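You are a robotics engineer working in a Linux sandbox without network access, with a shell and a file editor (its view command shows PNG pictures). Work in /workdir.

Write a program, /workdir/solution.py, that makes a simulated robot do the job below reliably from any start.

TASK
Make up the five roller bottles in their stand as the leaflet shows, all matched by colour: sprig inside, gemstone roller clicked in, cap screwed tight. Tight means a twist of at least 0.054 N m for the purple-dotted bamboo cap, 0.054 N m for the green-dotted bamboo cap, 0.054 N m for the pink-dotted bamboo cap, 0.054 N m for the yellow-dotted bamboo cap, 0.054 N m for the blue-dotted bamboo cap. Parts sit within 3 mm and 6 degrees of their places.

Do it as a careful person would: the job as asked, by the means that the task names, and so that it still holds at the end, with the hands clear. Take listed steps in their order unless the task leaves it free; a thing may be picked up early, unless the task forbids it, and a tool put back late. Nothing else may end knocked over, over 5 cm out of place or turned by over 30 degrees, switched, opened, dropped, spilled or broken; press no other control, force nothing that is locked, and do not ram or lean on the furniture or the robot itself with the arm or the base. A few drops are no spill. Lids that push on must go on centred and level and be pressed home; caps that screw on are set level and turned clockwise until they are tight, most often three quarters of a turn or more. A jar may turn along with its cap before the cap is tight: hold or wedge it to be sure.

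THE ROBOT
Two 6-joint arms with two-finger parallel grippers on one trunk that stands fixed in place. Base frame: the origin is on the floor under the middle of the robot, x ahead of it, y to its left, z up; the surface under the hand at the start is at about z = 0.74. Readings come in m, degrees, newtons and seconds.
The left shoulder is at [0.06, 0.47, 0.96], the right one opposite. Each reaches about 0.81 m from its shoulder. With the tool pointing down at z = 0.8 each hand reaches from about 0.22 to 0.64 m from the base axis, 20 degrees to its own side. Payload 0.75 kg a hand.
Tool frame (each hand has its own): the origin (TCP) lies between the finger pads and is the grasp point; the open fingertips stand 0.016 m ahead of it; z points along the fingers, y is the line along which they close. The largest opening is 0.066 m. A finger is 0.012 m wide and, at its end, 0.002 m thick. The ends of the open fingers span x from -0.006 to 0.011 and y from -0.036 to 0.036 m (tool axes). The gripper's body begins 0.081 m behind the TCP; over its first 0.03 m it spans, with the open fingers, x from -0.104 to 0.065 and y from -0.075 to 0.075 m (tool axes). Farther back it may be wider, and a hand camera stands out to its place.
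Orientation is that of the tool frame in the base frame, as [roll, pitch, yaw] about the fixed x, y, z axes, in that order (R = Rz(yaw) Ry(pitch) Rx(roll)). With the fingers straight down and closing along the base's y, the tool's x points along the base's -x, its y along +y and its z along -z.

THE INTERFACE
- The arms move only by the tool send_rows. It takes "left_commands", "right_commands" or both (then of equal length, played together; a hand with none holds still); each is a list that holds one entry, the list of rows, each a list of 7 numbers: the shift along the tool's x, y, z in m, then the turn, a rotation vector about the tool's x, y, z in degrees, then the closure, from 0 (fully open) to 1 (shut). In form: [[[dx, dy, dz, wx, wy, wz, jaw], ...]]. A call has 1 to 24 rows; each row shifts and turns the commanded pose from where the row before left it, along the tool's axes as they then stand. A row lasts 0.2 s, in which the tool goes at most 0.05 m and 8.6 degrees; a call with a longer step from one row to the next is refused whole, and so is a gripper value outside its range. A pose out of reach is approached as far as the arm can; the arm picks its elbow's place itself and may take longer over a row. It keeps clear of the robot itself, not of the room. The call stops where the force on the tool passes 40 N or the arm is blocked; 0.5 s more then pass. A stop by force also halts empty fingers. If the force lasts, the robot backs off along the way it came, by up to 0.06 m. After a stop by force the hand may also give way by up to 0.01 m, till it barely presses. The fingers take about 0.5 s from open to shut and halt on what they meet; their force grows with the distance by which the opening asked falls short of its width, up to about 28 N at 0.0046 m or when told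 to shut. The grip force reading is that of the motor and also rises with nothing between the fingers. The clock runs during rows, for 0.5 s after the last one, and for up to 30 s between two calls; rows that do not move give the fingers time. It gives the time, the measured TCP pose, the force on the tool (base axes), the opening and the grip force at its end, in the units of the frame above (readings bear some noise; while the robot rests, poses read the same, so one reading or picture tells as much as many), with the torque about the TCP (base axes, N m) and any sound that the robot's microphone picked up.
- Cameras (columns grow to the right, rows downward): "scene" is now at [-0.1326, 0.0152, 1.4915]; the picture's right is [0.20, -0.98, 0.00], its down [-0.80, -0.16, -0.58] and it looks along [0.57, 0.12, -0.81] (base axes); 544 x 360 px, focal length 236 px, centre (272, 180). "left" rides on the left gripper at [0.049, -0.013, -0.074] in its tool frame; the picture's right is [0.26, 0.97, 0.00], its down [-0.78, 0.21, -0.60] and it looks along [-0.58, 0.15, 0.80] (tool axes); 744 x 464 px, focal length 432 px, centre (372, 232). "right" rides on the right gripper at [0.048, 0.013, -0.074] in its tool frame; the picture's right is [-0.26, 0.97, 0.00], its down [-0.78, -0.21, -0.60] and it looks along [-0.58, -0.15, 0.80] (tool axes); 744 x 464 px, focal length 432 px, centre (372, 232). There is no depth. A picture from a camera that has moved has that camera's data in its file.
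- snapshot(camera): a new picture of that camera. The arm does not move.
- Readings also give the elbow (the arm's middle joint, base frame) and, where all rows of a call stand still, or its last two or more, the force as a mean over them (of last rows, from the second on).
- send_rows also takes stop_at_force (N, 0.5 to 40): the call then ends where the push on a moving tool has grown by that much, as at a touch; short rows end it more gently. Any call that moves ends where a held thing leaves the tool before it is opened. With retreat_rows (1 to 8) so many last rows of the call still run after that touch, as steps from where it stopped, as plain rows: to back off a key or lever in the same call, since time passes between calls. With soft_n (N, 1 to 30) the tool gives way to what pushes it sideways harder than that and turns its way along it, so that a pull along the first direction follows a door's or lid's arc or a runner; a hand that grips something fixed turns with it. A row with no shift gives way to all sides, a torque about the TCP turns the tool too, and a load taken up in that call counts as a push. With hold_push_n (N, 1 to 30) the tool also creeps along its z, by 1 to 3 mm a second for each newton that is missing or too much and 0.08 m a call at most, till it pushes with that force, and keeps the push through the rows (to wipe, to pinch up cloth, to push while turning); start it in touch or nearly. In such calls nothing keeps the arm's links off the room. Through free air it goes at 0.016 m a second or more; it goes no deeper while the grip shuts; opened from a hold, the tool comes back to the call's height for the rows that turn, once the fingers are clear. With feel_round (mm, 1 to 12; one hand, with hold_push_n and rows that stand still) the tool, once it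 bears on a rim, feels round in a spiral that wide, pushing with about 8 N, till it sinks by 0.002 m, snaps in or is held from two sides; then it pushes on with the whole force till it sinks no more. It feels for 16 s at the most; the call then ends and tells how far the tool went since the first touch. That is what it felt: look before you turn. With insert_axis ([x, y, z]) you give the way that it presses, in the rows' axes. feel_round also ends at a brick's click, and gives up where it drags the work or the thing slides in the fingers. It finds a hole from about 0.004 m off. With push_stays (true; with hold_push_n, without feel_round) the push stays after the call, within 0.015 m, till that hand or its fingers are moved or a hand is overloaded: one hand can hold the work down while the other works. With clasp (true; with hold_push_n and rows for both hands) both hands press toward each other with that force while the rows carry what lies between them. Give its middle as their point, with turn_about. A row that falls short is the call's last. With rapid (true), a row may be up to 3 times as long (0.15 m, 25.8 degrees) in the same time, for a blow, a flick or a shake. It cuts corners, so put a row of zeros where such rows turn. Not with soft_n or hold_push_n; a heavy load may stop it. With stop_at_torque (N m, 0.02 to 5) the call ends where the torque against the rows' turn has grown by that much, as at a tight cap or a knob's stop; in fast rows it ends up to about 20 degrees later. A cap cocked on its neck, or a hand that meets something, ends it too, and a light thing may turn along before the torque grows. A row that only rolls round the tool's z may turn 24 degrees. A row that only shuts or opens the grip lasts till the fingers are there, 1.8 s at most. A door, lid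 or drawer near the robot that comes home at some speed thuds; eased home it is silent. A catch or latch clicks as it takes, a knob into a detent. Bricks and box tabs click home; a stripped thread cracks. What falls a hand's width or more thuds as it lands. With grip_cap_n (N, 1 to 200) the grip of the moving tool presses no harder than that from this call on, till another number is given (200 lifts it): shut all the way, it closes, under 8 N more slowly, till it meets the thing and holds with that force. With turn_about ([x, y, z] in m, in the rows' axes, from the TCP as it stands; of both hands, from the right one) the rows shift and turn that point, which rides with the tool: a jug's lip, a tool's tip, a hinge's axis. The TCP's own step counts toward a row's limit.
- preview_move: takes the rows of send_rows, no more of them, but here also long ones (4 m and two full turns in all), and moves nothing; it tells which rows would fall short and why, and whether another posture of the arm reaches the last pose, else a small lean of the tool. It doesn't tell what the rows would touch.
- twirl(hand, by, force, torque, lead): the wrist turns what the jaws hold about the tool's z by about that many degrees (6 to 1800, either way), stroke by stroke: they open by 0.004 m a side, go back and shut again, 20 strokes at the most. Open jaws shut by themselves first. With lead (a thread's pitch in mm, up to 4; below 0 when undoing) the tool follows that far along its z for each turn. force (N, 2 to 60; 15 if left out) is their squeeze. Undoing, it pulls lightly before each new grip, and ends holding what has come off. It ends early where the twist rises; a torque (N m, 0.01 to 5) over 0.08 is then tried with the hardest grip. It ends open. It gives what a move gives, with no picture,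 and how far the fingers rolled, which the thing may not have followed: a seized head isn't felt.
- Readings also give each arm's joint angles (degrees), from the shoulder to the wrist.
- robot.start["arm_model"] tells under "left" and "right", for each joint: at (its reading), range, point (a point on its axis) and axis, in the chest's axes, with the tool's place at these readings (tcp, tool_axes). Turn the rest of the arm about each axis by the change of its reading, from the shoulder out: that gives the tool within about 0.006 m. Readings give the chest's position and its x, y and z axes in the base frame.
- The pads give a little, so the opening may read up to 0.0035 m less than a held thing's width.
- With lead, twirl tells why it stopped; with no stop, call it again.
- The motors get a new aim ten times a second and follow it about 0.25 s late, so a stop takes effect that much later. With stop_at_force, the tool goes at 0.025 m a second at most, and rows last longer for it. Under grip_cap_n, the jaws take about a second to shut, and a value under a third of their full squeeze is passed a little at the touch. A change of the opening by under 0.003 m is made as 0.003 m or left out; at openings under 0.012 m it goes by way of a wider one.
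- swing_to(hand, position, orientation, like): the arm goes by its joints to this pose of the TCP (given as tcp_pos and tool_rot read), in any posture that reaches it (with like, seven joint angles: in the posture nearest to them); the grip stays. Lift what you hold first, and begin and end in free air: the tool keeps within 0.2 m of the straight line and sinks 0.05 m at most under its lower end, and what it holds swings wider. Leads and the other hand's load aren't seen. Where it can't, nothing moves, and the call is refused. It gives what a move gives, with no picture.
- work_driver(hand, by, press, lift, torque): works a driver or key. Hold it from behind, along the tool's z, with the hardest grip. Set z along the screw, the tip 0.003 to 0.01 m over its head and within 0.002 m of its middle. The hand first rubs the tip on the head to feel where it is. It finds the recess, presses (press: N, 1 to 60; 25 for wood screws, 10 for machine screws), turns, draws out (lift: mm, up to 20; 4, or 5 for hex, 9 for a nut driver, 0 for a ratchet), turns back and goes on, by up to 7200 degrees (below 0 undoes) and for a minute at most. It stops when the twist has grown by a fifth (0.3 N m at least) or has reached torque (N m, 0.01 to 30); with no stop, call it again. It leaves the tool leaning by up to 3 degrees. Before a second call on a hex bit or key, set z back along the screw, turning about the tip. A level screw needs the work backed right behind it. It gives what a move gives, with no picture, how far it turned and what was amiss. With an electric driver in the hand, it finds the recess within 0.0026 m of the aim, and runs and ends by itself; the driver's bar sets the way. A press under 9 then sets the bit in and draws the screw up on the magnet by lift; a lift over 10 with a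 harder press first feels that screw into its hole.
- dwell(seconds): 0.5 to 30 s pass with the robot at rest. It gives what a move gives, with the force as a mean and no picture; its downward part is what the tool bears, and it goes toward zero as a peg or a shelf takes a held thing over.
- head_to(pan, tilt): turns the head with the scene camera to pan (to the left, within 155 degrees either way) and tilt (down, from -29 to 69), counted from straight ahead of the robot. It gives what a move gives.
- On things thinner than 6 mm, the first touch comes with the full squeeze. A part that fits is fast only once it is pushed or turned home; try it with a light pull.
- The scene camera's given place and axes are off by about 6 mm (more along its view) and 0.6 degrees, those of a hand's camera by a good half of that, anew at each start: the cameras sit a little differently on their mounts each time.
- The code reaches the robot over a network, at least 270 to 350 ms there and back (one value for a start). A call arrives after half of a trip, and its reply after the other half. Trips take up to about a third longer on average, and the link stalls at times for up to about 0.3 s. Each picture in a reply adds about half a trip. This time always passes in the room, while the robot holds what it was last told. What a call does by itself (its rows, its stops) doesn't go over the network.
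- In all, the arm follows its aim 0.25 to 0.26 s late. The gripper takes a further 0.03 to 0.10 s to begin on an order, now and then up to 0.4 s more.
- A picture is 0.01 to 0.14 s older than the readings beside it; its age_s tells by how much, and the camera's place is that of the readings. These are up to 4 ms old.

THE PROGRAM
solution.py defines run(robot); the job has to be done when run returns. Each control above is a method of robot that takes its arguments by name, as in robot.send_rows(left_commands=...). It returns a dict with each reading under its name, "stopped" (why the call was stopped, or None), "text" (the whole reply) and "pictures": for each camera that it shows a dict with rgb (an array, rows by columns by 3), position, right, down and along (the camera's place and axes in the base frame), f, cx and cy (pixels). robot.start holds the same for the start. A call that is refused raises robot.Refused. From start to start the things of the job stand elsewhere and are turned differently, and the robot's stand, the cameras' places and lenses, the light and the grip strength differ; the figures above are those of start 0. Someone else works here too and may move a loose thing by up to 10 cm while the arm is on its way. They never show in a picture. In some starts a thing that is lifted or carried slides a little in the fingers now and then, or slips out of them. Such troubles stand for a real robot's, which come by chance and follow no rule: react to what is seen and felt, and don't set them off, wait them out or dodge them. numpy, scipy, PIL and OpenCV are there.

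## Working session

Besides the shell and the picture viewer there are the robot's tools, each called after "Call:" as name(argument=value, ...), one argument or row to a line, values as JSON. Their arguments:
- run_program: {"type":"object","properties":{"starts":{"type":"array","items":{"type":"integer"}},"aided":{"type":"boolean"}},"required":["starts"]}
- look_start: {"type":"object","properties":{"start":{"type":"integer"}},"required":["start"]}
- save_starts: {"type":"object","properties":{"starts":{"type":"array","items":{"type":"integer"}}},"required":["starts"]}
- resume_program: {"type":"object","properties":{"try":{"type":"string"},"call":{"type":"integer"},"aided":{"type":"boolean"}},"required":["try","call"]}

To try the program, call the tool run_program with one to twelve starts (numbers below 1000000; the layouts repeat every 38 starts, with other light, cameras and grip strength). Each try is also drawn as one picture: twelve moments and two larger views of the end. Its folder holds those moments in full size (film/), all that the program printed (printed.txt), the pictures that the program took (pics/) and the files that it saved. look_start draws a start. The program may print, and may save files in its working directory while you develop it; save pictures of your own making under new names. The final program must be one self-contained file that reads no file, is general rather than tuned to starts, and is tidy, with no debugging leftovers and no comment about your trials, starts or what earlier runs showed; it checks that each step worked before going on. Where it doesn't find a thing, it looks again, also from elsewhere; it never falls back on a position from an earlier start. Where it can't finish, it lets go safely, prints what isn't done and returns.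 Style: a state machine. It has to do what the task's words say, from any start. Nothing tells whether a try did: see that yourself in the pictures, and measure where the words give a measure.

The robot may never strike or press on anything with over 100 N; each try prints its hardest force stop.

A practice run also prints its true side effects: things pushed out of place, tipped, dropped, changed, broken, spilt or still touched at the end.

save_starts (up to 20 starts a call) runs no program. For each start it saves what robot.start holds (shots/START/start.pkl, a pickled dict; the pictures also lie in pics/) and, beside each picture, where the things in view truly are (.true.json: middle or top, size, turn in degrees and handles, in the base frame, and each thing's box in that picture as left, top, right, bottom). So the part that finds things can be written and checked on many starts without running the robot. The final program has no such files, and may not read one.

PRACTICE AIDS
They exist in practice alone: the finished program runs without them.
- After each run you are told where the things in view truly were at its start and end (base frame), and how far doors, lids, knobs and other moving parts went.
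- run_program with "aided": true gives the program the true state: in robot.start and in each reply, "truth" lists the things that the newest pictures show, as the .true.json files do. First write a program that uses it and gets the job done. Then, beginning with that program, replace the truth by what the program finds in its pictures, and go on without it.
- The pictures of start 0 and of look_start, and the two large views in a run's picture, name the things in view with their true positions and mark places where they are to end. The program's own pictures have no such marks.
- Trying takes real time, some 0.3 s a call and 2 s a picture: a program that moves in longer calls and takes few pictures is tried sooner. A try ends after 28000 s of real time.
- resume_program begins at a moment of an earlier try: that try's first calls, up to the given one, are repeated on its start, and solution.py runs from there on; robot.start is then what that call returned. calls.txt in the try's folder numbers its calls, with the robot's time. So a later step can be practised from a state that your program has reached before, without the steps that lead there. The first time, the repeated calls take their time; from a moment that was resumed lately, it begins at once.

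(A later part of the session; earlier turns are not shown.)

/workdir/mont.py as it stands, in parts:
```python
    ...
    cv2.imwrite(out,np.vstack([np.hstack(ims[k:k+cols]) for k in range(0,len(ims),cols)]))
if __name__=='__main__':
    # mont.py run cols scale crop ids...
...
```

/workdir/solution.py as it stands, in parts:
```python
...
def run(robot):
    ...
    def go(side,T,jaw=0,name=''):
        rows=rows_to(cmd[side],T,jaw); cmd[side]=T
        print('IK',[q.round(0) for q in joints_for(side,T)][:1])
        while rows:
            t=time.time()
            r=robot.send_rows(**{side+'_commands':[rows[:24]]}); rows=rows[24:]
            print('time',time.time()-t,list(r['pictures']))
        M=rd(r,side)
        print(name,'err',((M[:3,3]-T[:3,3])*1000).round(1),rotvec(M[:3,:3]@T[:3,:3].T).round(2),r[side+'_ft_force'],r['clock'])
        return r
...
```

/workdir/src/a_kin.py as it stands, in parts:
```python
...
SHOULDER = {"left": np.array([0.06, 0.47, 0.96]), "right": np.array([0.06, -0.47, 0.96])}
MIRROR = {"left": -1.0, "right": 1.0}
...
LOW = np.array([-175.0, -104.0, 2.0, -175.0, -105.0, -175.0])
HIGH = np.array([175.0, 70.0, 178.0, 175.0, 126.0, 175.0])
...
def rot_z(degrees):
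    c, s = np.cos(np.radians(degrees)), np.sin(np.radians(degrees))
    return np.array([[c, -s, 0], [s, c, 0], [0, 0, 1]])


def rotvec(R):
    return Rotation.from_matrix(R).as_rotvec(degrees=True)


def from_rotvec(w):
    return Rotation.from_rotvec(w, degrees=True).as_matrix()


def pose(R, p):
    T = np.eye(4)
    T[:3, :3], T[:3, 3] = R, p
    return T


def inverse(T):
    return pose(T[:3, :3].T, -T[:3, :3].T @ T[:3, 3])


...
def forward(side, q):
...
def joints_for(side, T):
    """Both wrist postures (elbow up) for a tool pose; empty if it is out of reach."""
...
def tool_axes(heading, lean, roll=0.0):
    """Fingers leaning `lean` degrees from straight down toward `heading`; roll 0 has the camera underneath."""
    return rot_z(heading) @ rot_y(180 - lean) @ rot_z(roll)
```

View /workdir/v/m.png

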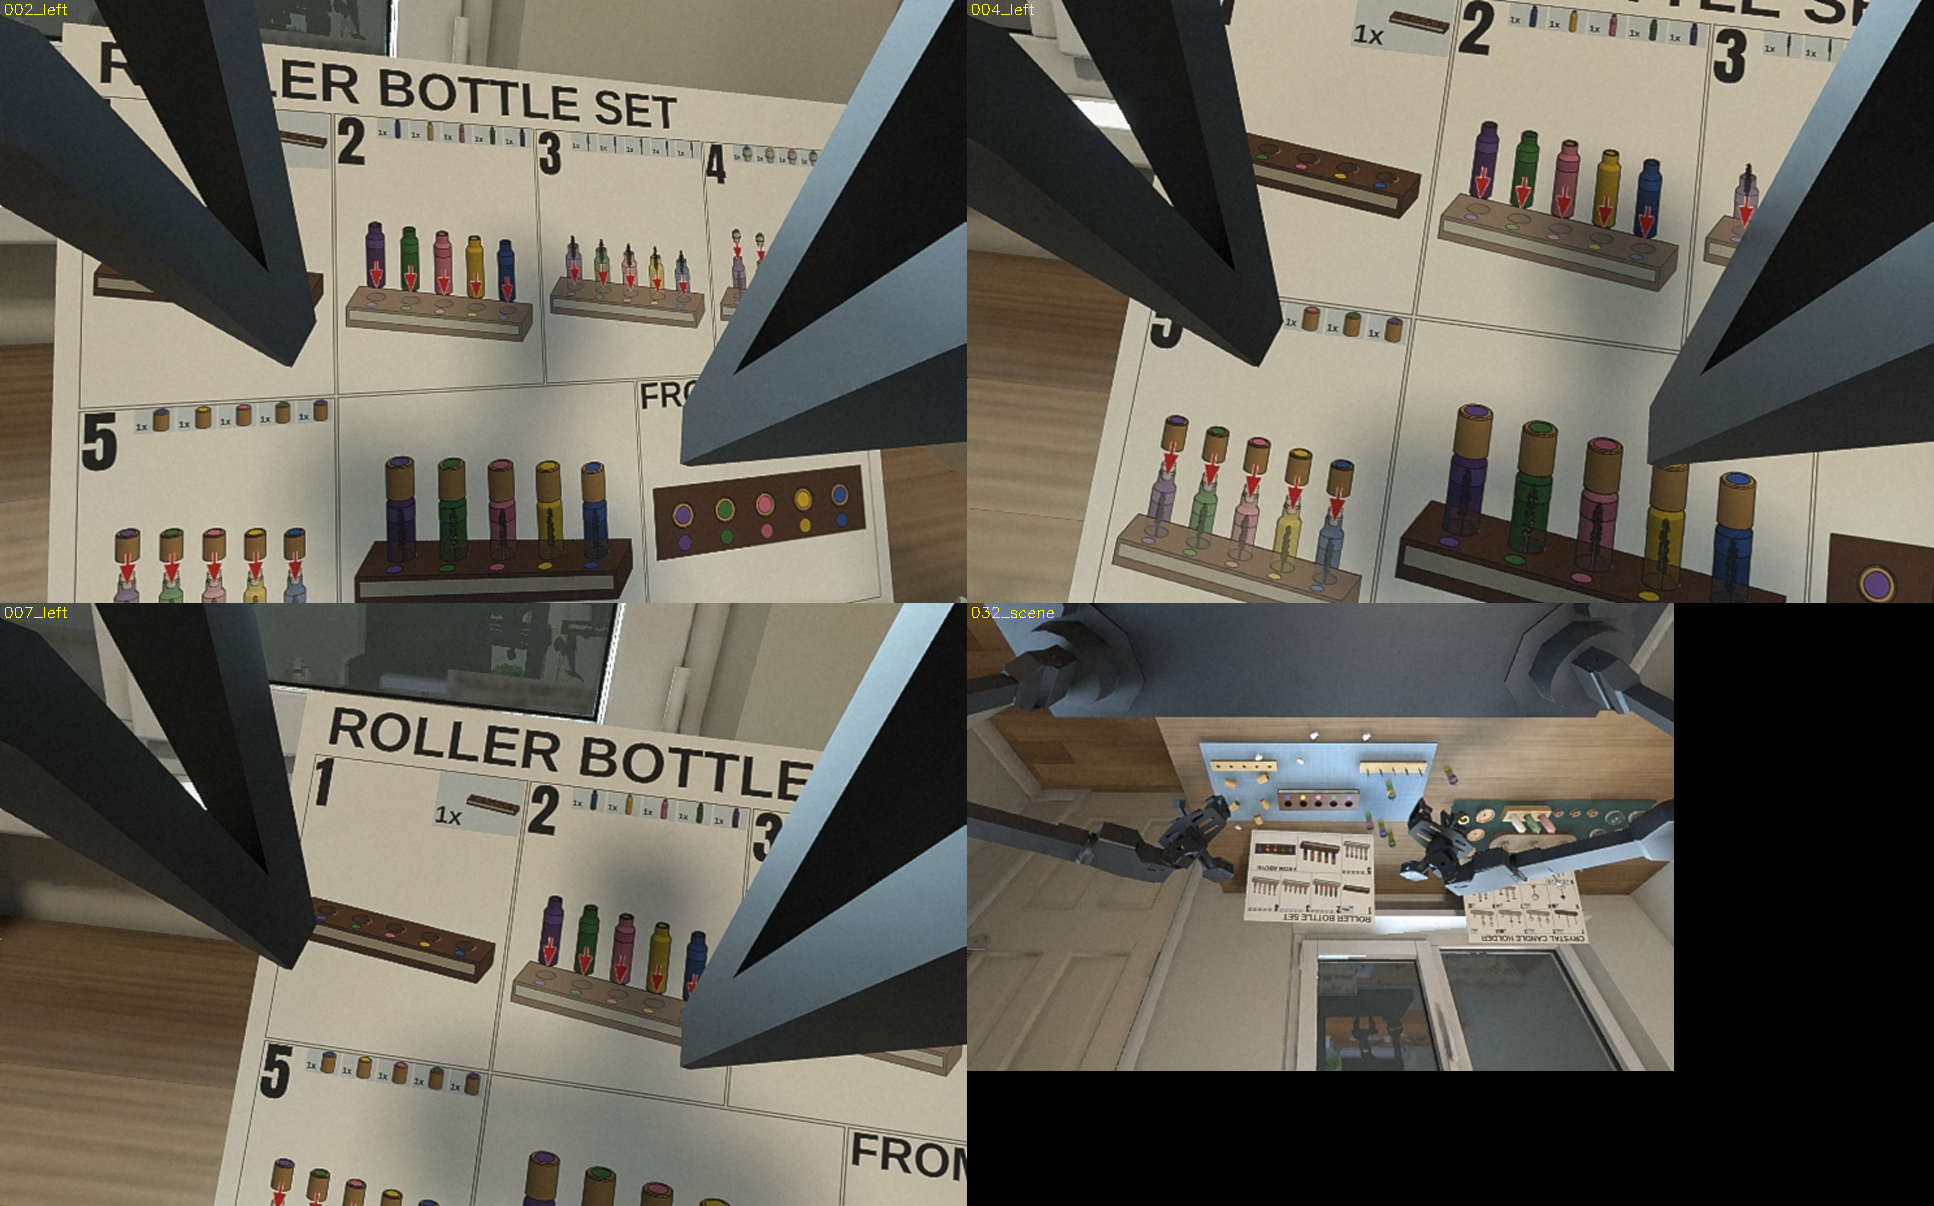

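View /workdir/v/m2.png

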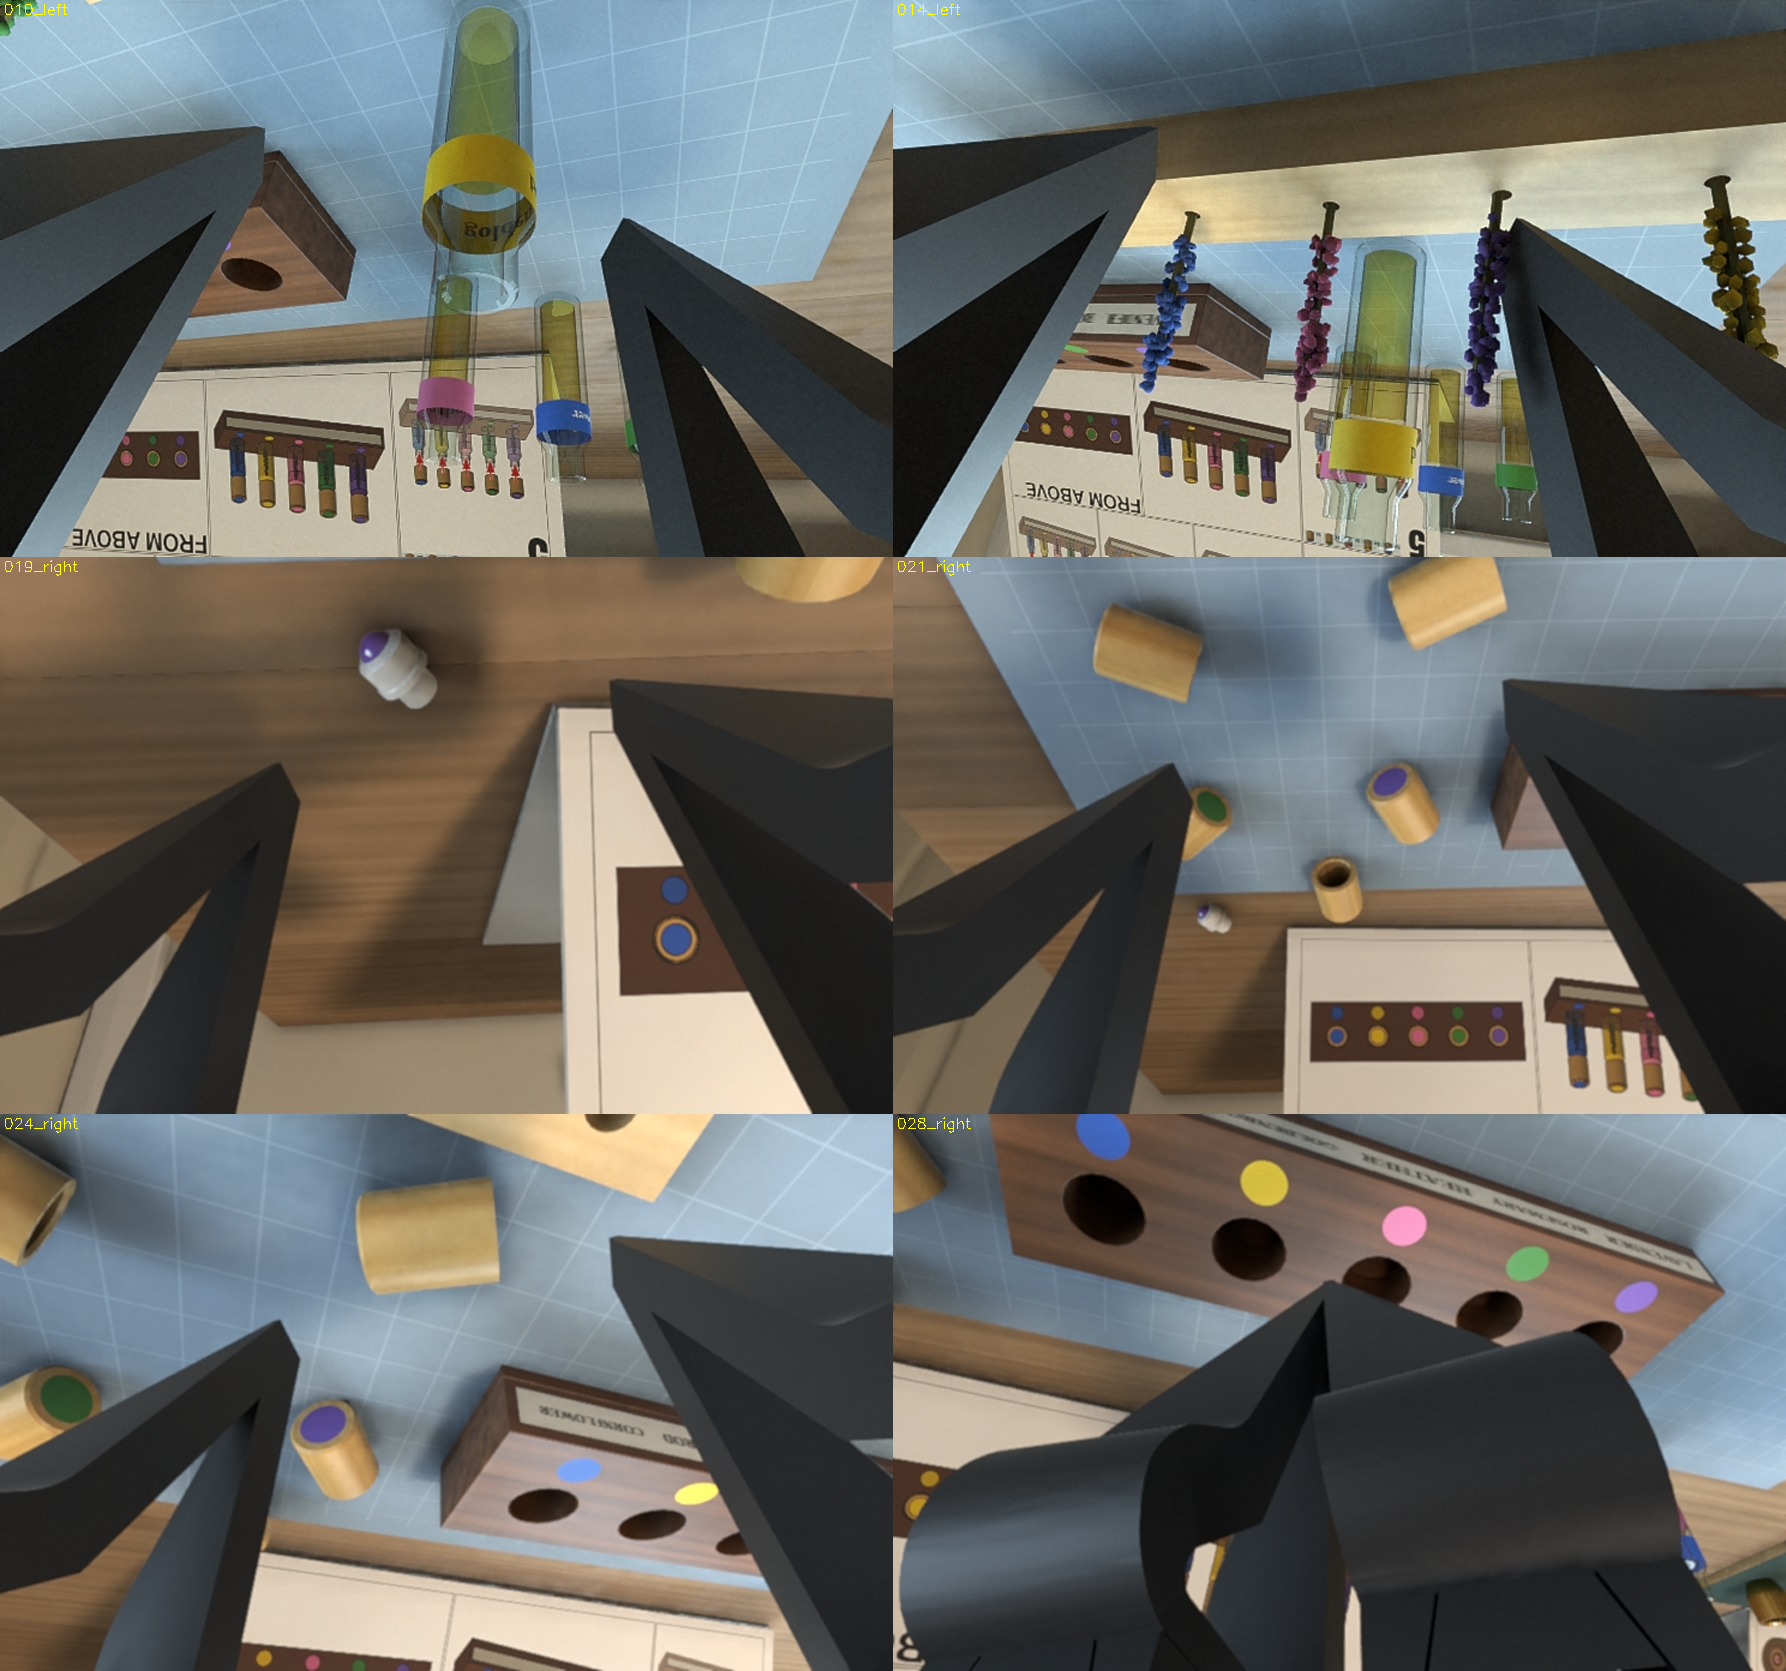

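```bash
cd /workdir; grep -E " err " runs/004_start0/printed.txt; cat runs/004_start0/pics/014_left.json; cat > src/x2.py <<'E'
import time, pickle
def rd(r,side):
    return pose(Rotation.from_euler('xyz',r[side+'_tool_rot'],degrees=True).as_matrix(),r[side+'_tcp_pos'])
def rows_to(A,B,jaw,step=0.04,ang=8):
    d=np.linalg.norm(B[:3,3]-A[:3,3]); w=rotvec(A[:3,:3].T@B[:3,:3])
    n=int(max(1,np.ceil(d/step),np.ceil(np.linalg.norm(w)/ang)))
    rows=[];cur=A
    for i in range(1,n+1):
        nx=pose(A[:3,:3]@from_rotvec(w*i/n),A[:3,3]+(B[:3,3]-A[:3,3])*i/n)
        D=inverse(cur)@nx
        rows.append([float(x) for x in list(D[:3,3])+list(rotvec(D[:3,:3]))+[jaw]]);cur=nx
    return rows
def run(robot):
    r=robot.start
    cmd={s:rd(r,s) for s in ('left','right')}
    log=[]
    def go(side,T,jaw=0,name=''):
        rows=rows_to(cmd[side],T,jaw); cmd[side]=T
        while rows:
            r=robot.send_rows(**{side+'_commands':[rows[:24]]}); rows=rows[24:]
            if r['stopped']: print(r['stopped'])
        return r
    def snap(side):
        s=robot.snapshot(camera=side); s['cmd']=dict(cmd); s['side']=side; log.append(s); return s
    def park(side):
        go(side,pose(tool_axes(30*MIRROR[side],0),[0.28,-0.36*MIRROR[side],1.05]))
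    park('left');park('right')
    robot.head_to(pan=0,tilt=50); s=snap('scene')
    o=None
    for t in s['truth']:
        if 'sprig' in t['name']:
            k={'goldenrod':0,'lavender':1,'heather':2,'cornflower':3,'rosemary':4}[t['name'].split()[0]]
            o=(round(t['centre'][0]+0.115,3),round(t['centre'][1]+0.036*k-0.28,3))
        if 'stand' in t['name']: o=t['centre'][:2]
    print(o)
    rng=np.random.default_rng(int(r['left_tcp_pos'][0]*1e4))
    for side in ('right','left'):
        m=MIRROR[side]
        n=0
        while n<30:
            p=np.array([o[0]+rng.uniform(-0.2,0.0),o[1]-m*rng.uniform(-0.08,0.28),rng.uniform(0.89,0.98)])
            az=np.degrees(np.arctan2(*(p-SHOULDER[side])[1::-1]))
            lean=rng.uniform(-25,30)
            T=pose(tool_axes(az+rng.uniform(-50,50),lean,0)@rot_z(rng.uniform(-60,60) if n>5 else 0),p)
            if n>=20: T=pose(tool_axes(az+rng.uniform(-30,30),rng.uniform(10,50),rng.choice([-1,1])*rng.uniform(90,150)),p+[0.05,0,0.02])
            q=joints_for(side,T)
            if not q or np.any(q[0]<LOW+10) or np.any(q[0]>HIGH-10) or q[0][2]<30 or q[0][4]<15: continue
            look=T[:3,:3]@[-0.58,0,0.8]
            if look[2]>-0.55: continue
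            hit=T[:3,3]+look*(0.75-T[2,3])/look[2]
            if abs(hit[0]-o[0]+0.04)>0.11 or abs(hit[1]-o[1])>0.27: continue
            q0=joints_for(side,cmd[side])[0]
            N=int(np.abs(q[0]-q0).max()/30)+1
            rows=[]
            for k in range(1,N+1):
                X=forward(side,q0+(q[0]-q0)*k/N); X[2,3]=max(X[2,3],0.89)
                rows+=rows_to(cmd[side],X,0);cmd[side]=X
            rows+=[[0,0,0,0,0,0,0]]*2
            while rows:
                r=robot.send_rows(**{side+'_commands':[rows[:24]]}); rows=rows[24:]
                if r['stopped']: print(r['stopped'])
            s=snap(side); n+=1
            M=rd(s,side);T=cmd[side]
            print(side,q[0].round(0),'err',((M[:3,3]-T[:3,3])*1000).round(1),(joints_for(side,M)[0]-q[0]).round(2))
        q0=joints_for(side,cmd[side])[0];q1=joints_for(side,pose(tool_axes(30*m,0),[0.28,-0.36*m,1.05]))[0]
        for k in range(1,5): go(side,forward(side,q0+(q1-q0)*k/4))
    pickle.dump((o,log),open('log.pkl','wb'))
E
cat src/a_kin.py src/x2.py > solution.py
```

```text
leaf err [-1.8  1.7 -2.2] [0.32 0.74 0.15] [-3.0, 3.3, -0.6] 2.1
leaf err [0.5 0.1 0.2] [ 0.09  0.49 -0.3 ] [-5.2, 4.6, -0.9] 4.2
leaf err [  0.3  -7.7 -26.8] [ 0.16  0.38 -0.15] [-0.8, 1.3, 0.2] 6.2
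up err [  2.4  -9.3 -28.6] [ 0.48  0.07 -0.26] [1.6, -2.8, -0.7] 9.3
bottle err [  2.2  -8.8 -17.9] [-0.4  -0.69 -0.4 ] [0.5, -0.9, 0.7] 10.8
sprig err [  2.1  -6.1 -26.5] [ 0.34  0.03 -0.2 ] [1.6, -1.7, -1.1] 12.6
sprig err [  9.4  -4.9 -18.9] [-0.86 -0.66  1.35] [2.0, 2.8, 2.7] 14.2
sprig err [ -2.7  -6.2 -31.1] [ 0.41  0.11 -0.  ] [1.2, -0.8, -1.4] 17.0
roller err [-5.5 -2.3  0.6] [ 0.33  0.87 -0.33] [-3.3, -1.7, -0.6] 19.5
roller err [-4.   2.8 -1.3] [0.51 0.9  0.23] [-3.9, -1.5, 0.1] 21.2
cap err [ 3.8  2.9 -1.9] [0.18 0.13 0.13] [1.8, 2.5, -1.5] 23.8
cap err [-1.7 -1.2  3.1] [ 0.04  0.14 -0.38] [-1.3, -1.2, 0.8] 25.7
stand err [-1.5 -0.8  1.9] [0.22 0.01 0.03] [-3.0, -3.7, -0.1] 28.0
stand err [-1.1 -0.6  2.1] [-0.09 -0.05 -0.02] [-3.0, -3.2, -1.1] 30.0
stand err [ 1.6  2.4 -1. ] [ 0.54 -0.15 -0.03] [2.0, 3.2, 0.2] 32.8
{"position": [0.2527, 0.2325, 0.8292], "right": [0.2802, 0.9506, -0.1342], "down": [0.4114, 0.0074, 0.9114], "along": [0.8674, -0.3105, -0.3889], "f": 431.7, "cx": 372.0, "cy": 232.0, "age_s": 0.018}
```

Call:
run_program(
  starts=[0,2,10,33],
  aided=true,
)

```text
start 0: the program crashed; ended at 10 s after 6 calls; force stops 0; side effects: none; picture: runs/005_start0/film.png
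truly, at the start (base frame, m): lavender roller bottle middle [0.364, 0.353, 0.784], turned 82.0 degrees; rosemary roller bottle middle [0.614, 0.228, 0.784], turned 82.0 degrees; heather roller bottle middle [0.529, 0.145, 0.793], turned 61.0 degrees; goldenrod roller bottle middle [0.408, 0.192, 0.793], turned 128.0 degrees; goldenrod sprig middle [0.35, 0.265, 0.78], turned -90.0 degrees; cornflower roller bottle middle [0.561, 0.19, 0.793], turned 174.0 degrees; amethyst roller ball middle [0.594, -0.289, 0.747], turned -38.0 degrees; purple-dotted bamboo cap middle [0.482, -0.181, 0.761], turned -63.0 degrees; green-dotted bamboo cap middle [0.492, -0.277, 0.761], turned 45.0 degrees; pink-dotted bamboo cap middle [0.408, -0.273, 0.761], turned -25.0 degrees; yellow-dotted bamboo cap middle [0.547, -0.211, 0.761], turned 98.0 degrees; blue-dotted bamboo cap middle [0.39, -0.175, 0.761], turned -153.0 degrees; roller bottle stand middle [0.465, -0.015, 0.763], turned -90.0 degrees; blue work board middle [0.425, -0.015, 0.753], turned -90.0 degrees; candle cup middle [0.53, 0.445, 0.766], turned -90.0 degrees; candle cup middle [0.61, 0.445, 0.766], turned -90.0 degrees
truly, at the end (base frame, m): lavender roller bottle middle [0.364, 0.353, 0.784], turned 82.0 degrees; rosemary roller bottle middle [0.614, 0.228, 0.784], turned 82.0 degrees; heather roller bottle middle [0.529, 0.145, 0.793], turned 61.0 degrees; goldenrod roller bottle middle [0.408, 0.192, 0.793], turned 128.0 degrees; goldenrod sprig middle [0.35, 0.265, 0.78], turned -90.0 degrees; cornflower roller bottle middle [0.561, 0.19, 0.793], turned 174.0 degrees; amethyst roller ball middle [0.594, -0.289, 0.747], turned -38.0 degrees; purple-dotted bamboo cap middle [0.482, -0.181, 0.761],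 turned -63.0 degrees; jade roller ball middle [0.335, -0.063, 0.756], turned 136.0 degrees; green-dotted bamboo cap middle [0.492, -0.277, 0.761], turned 45.0 degrees; pink-dotted bamboo cap middle [0.408, -0.273, 0.761], turned -25.0 degrees; yellow-dotted bamboo cap middle [0.547, -0.211, 0.761], turned 98.0 degrees; blue-dotted bamboo cap middle [0.39, -0.175, 0.761], turned -153.0 degrees; roller bottle stand middle [0.465, -0.015, 0.763], turned -90.0 degrees; blue work board middle [0.425, -0.015, 0.753], turned -90.0 degrees; roller bottle leaflet middle [0.719, -0.039, 0.873], turned -93.0 degrees
(0.465, -0.015)
Traceback (most recent call last):
  File "solution.py", line 152, in run
    M=rd(s,side);T=cmd[side]
  File "solution.py", line 92, in rd
    return pose(Rotation.from_euler('xyz',r[side+'_tool_rot'],degrees=True).as_matrix(),r[side+'_tcp_pos'])
                                          ~^^^^^^^^^^^^^^^^^^
KeyError: 'right_tool_rot'

start 2: the program crashed; ended at 10 s after 6 calls; force stops 0; side effects: none; picture: runs/005_start2/film.png
truly, at the start (base frame, m): lavender roller bottle middle [0.344, 0.287, 0.793], turned 69.0 degrees; lavender sprig middle [0.3, 0.279, 0.78], turned -90.0 degrees; rosemary roller bottle middle [0.475, 0.414, 0.752], turned -180.0 degrees; rosemary sprig middle [0.3, 0.171, 0.78], turned -90.0 degrees; heather roller bottle middle [0.475, 0.137, 0.793], turned 163.0 degrees; heather sprig middle [0.3, 0.243, 0.78], turned -90.0 degrees; goldenrod roller bottle middle [0.412, 0.244, 0.793], turned -1.0 degrees; goldenrod sprig middle [0.3, 0.315, 0.78], turned -90.0 degrees; cornflower roller bottle middle [0.485, 0.297, 0.793], turned -61.0 degrees; cornflower sprig middle [0.3, 0.207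, 0.78], turned -90.0 degrees; amethyst roller ball middle [0.291, 0.134, 0.756], turned -152.0 degrees; purple-dotted bamboo cap middle [0.436, -0.143, 0.76], turned 73.0 degrees; jade roller ball middle [0.499, -0.214, 0.756], turned 13.0 degrees; green-dotted bamboo cap middle [0.501, -0.282, 0.76], turned -34.0 degrees; rose quartz roller ball middle [0.531, -0.106, 0.747], turned 107.0 degrees; pink-dotted bamboo cap middle [0.395, -0.215, 0.764], turned -90.0 degrees
truly, at the end (base frame, m): lavender roller bottle middle [0.344, 0.287, 0.793], turned 69.0 degrees; lavender sprig middle [0.3, 0.279, 0.78], turned -90.0 degrees; rosemary roller bottle middle [0.475, 0.414, 0.752], turned -180.0 degrees; rosemary sprig middle [0.3, 0.171, 0.78], turned -90.0 degrees; heather roller bottle middle [0.475, 0.137, 0.793], turned 163.0 degrees; heather sprig middle [0.3, 0.243, 0.78], turned -90.0 degrees; goldenrod roller bottle middle [0.412, 0.244, 0.793], turned -1.0 degrees; goldenrod sprig middle [0.3, 0.315, 0.78], turned -90.0 degrees; cornflower roller bottle middle [0.485, 0.297, 0.793], turned -61.0 degrees; cornflower sprig middle [0.3, 0.207, 0.78], turned -90.0 degrees; amethyst roller ball middle [0.291, 0.134, 0.756], turned -152.0 degrees; purple-dotted bamboo cap middle [0.436, -0.143, 0.76], turned 73.0 degrees; jade roller ball middle [0.499, -0.214, 0.756], turned 13.0 degrees; green-dotted bamboo cap middle [0.501, -0.282, 0.76], turned -34.0 degrees; rose quartz roller ball middle [0.531, -0.106, 0.747], turned 107.0 degrees; pink-dotted bamboo cap middle [0.395, -0.215, 0.764], turned -90.0 degrees
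(0.415, 0.035)
Traceback (most recent call last):
  File "solution.py", line 152, in run
    M=rd(s,side);T=cmd[side]
  File "solution.py", line 92, in rd
    return pose(Rotation.from_euler('xyz',r[side+'_tool_rot'],degrees=True).as_matrix(),r[side+'_tcp_pos'])
                                          ~^^^^^^^^^^^^^^^^^^
KeyError: 'right_tool_rot'

start 10: the program crashed; ended at 7 s after 4 calls; force stops 0; side effects: none; picture: runs/005_start10/film.png
truly, at the start (base frame, m): lavender roller bottle middle [0.462, 0.314, 0.793], turned 164.0 degrees; rosemary roller bottle middle [0.582, 0.405, 0.752], turned -178.0 degrees; heather roller bottle middle [0.61, 0.154, 0.793], turned 153.0 degrees; goldenrod roller bottle middle [0.483, 0.202, 0.793], turned 109.0 degrees; cornflower roller bottle middle [0.57, 0.255, 0.793], turned -66.0 degrees; amethyst roller ball middle [0.375, -0.016, 0.756], turned -141.0 degrees; purple-dotted bamboo cap middle [0.56, -0.13, 0.764], turned -90.0 degrees; jade roller ball middle [0.375, -0.268, 0.756], turned -150.0 degrees; green-dotted bamboo cap middle [0.57, -0.304, 0.751], turned -105.0 degrees; rose quartz roller ball middle [0.3, -0.145, 0.747], turned -127.0 degrees; pink-dotted bamboo cap middle [0.458, -0.195, 0.761], turned 25.0 degrees; yellow-dotted bamboo cap middle [0.605, -0.149, 0.76], turned -56.0 degrees; blue-dotted bamboo cap middle [0.487, -0.115, 0.761], turned -6.0 degrees; blue work board middle [0.475, 0.035, 0.753], turned -90.0 degrees; roller bottle stand middle [0.515, 0.035, 0.763], turned -90.0 degrees; candle cup middle [0.58, 0.495, 0.766], turned -90.0 degrees
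truly, at the end (base frame, m): lavender roller bottle middle [0.462, 0.314, 0.793], turned 164.0 degrees; rosemary roller bottle middle [0.582, 0.405, 0.752], turned -178.0 degrees; heather roller bottle middle [0.61, 0.154, 0.793], turned 153.0 degrees; goldenrod roller bottle middle [0.483, 0.202, 0.793], turned 109.0 degrees; cornflower roller bottle middle [0.57, 0.255, 0.793], turned -66.0 degrees; purple-dotted bamboo cap middle [0.56, -0.13, 0.764], turned -90.0 degrees; jade roller ball middle [0.375, -0.268, 0.756], turned -150.0 degrees; green-dotted bamboo cap middle [0.57, -0.304, 0.751], turned -105.0 degrees; rose quartz roller ball middle [0.3, -0.145, 0.747], turned -127.0 degrees; pink-dotted bamboo cap middle [0.458, -0.195, 0.761], turned 25.0 degrees; yellow-dotted bamboo cap middle [0.605, -0.149, 0.76], turned -56.0 degrees; lapis roller ball middle [0.553, -0.324, 0.747], turned 131.0 degrees; blue-dotted bamboo cap middle [0.487, -0.115, 0.761], turned -6.0 degrees; candle cup middle [0.58, 0.495, 0.766], turned -90.0 degrees
None
Traceback (most recent call last):
  File "solution.py", line 130, in run
    p=np.array([o[0]+rng.uniform(-0.2,0.0),o[1]-m*rng.uniform(-0.08,0.28),rng.uniform(0.89,0.98)])
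                ~^^^
TypeError: 'NoneType' object is not subscriptable

start 33: the program crashed; ended at 6 s after 4 calls; force stops 0; side effects: none; picture: runs/005_start33/film.png
truly, at the start (base frame, m): lavender roller bottle middle [0.461, 0.16, 0.784], turned 149.0 degrees; rosemary roller bottle middle [0.484, 0.078, 0.793], turned 93.0 degrees; heather roller bottle middle [0.51, -0.05, 0.793], turned -88.0 degrees; goldenrod roller bottle middle [0.46, -0.006, 0.793], turned -25.0 degrees; cornflower roller bottle middle [0.52, 0.005, 0.793], turned -66.0 degrees; amethyst roller ball middle [0.267, -0.066, 0.747], turned -158.0 degrees; purple-dotted bamboo cap middle [0.544, -0.403, 0.761], turned -58.0 degrees; jade roller ball middle [0.399, -0.257, 0.756], turned -73.0 degrees; green-dotted bamboo cap middle [0.482, -0.51, 0.761], turned -21.0 degrees; pink-dotted bamboo cap middle [0.425, -0.459, 0.761], turned -66.0 degrees; citrine roller ball middle [0.393, -0.102, 0.756], turned -12.0 degrees; yellow-dotted bamboo cap middle [0.495, -0.436, 0.761], turned 3.0 degrees; blue-dotted bamboo cap middle [0.406, -0.36, 0.761], turned -56.0 degrees; roller bottle stand middle [0.465, -0.215, 0.763], turned -90.0 degrees; blue work board middle [0.425, -0.215, 0.753], turned -90.0 degrees; candle cup middle [0.53, 0.245, 0.766], turned -90.0 degrees
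truly, at the end (base frame, m): lavender roller bottle middle [0.461, 0.16, 0.784], turned 149.0 degrees; rosemary roller bottle middle [0.484, 0.078, 0.793], turned 93.0 degrees; heather roller bottle middle [0.51, -0.05, 0.793], turned -88.0 degrees; goldenrod roller bottle middle [0.46, -0.006, 0.793], turned -25.0 degrees; cornflower roller bottle middle [0.52, 0.005, 0.793], turned -66.0 degrees; amethyst roller ball middle [0.267, -0.066, 0.747], turned -158.0 degrees; purple-dotted bamboo cap middle [0.544, -0.403, 0.761], turned -58.0 degrees; jade roller ball middle [0.399, -0.257, 0.756], turned -73.0 degrees; green-dotted bamboo cap middle [0.482, -0.51, 0.761], turned -21.0 degrees; rose quartz roller ball middle [0.3, -0.227, 0.756], turned 121.0 degrees; pink-dotted bamboo cap middle [0.425, -0.459, 0.761], turned -66.0 degrees; yellow-dotted bamboo cap middle [0.495, -0.436, 0.761], turned 3.0 degrees; lapis roller ball middle [0.302, -0.329, 0.756], turned 79.0 degrees; blue-dotted bamboo cap middle [0.406, -0.36, 0.761], turned -56.0 degrees; cream candle middle [0.52, 0.398, 0.799], turned -90.0 degrees; green candle middle [0.52, 0.443, 0.799], turned -90.0 degrees
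None
Traceback (most recent call last):
  File "solution.py", line 130, in run
    p=np.array([o[0]+rng.uniform(-0.2,0.0),o[1]-m*rng.uniform(-0.08,0.28),rng.uniform(0.89,0.98)])
                ~^^^
TypeError: 'NoneType' object is not subscriptable
```

```bash
cd /workdir; cat > mock.py <<'E'
import sys,pickle,json,runpy,numpy as np
sys.path.insert(0,'src')
from a_kin import *
class Mock:
    class Refused(Exception): pass
    def __init__(s,n):
        s.start=pickle.load(open(f'/workdir/shots/{n}/start.pkl','rb'))
        s.start['truth']=json.load(open(f'/workdir/shots/{n}/pics/000_scene.true.json'))['things']
        s.T={h:pose(Rotation.from_euler('xyz',s.start[h+'_tool_rot'],degrees=True).as_matrix(),s.start[h+'_tcp_pos']) for h in('left','right')}
        s.n=0
    def rep(s):
        r=dict(s.start);r['pictures']={}
        for h,T in s.T.items():
            r[h+'_tcp_pos']=list(T[:3,3]);r[h+'_tool_rot']=list(Rotation.from_matrix(T[:3,:3]).as_euler('xyz',degrees=True))
        s.n+=1
        return r
    def send_rows(s,**k):
        for h in s.T:
            if k.get(h+'_commands'):
                rows=k[h+'_commands'][0];assert 1<=len(rows)<=24
                for r in rows:
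                    assert np.linalg.norm(r[:3])<=0.05 and (np.linalg.norm(r[3:6])<=8.6 or np.linalg.norm(r[3:5])<1e-6 and abs(r[5])<=24)
                    s.T[h]=s.T[h]@pose(from_rotvec(r[3:6]),r[:3])
                    if not joints_for(h,s.T[h]): print('OUT OF REACH',h,s.T[h][:3,3])
        return s.rep()
    def snapshot(s,camera): return {'pictures':{camera:s.start['pictures'][camera]},'text':'','truth':s.start['truth'],'stopped':None}
    def __getattr__(s,n): return lambda **k:s.rep()
if __name__=='__main__':
    import os;os.makedirs('/tmp/mk',exist_ok=True);m=Mock(int(sys.argv[1]));os.chdir('/tmp/mk')
    runpy.run_path('/workdir/solution.py')['run'](m);print('calls',m.n)
E
python3 - <<'E'
import re
s=open('/workdir/src/x2.py').read()
s=s.replace("for t in s['truth']:","for t in s['truth']+r['truth']:").replace("s=snap(side); n+=1","s=snap(side); s['reading']=r; n+=1").replace("M=rd(s,side)","M=rd(r,side)")
open('/workdir/src/x2.py','w').write(s)
E
cat src/a_kin.py src/x2.py > solution.py; for s in 0 10 33; do python3 mock.py $s | grep -v err; done
```

```text
[0.465, -0.015]
calls 78
[0.515, 0.035]
calls 81
[0.465, -0.215]
calls 77
```

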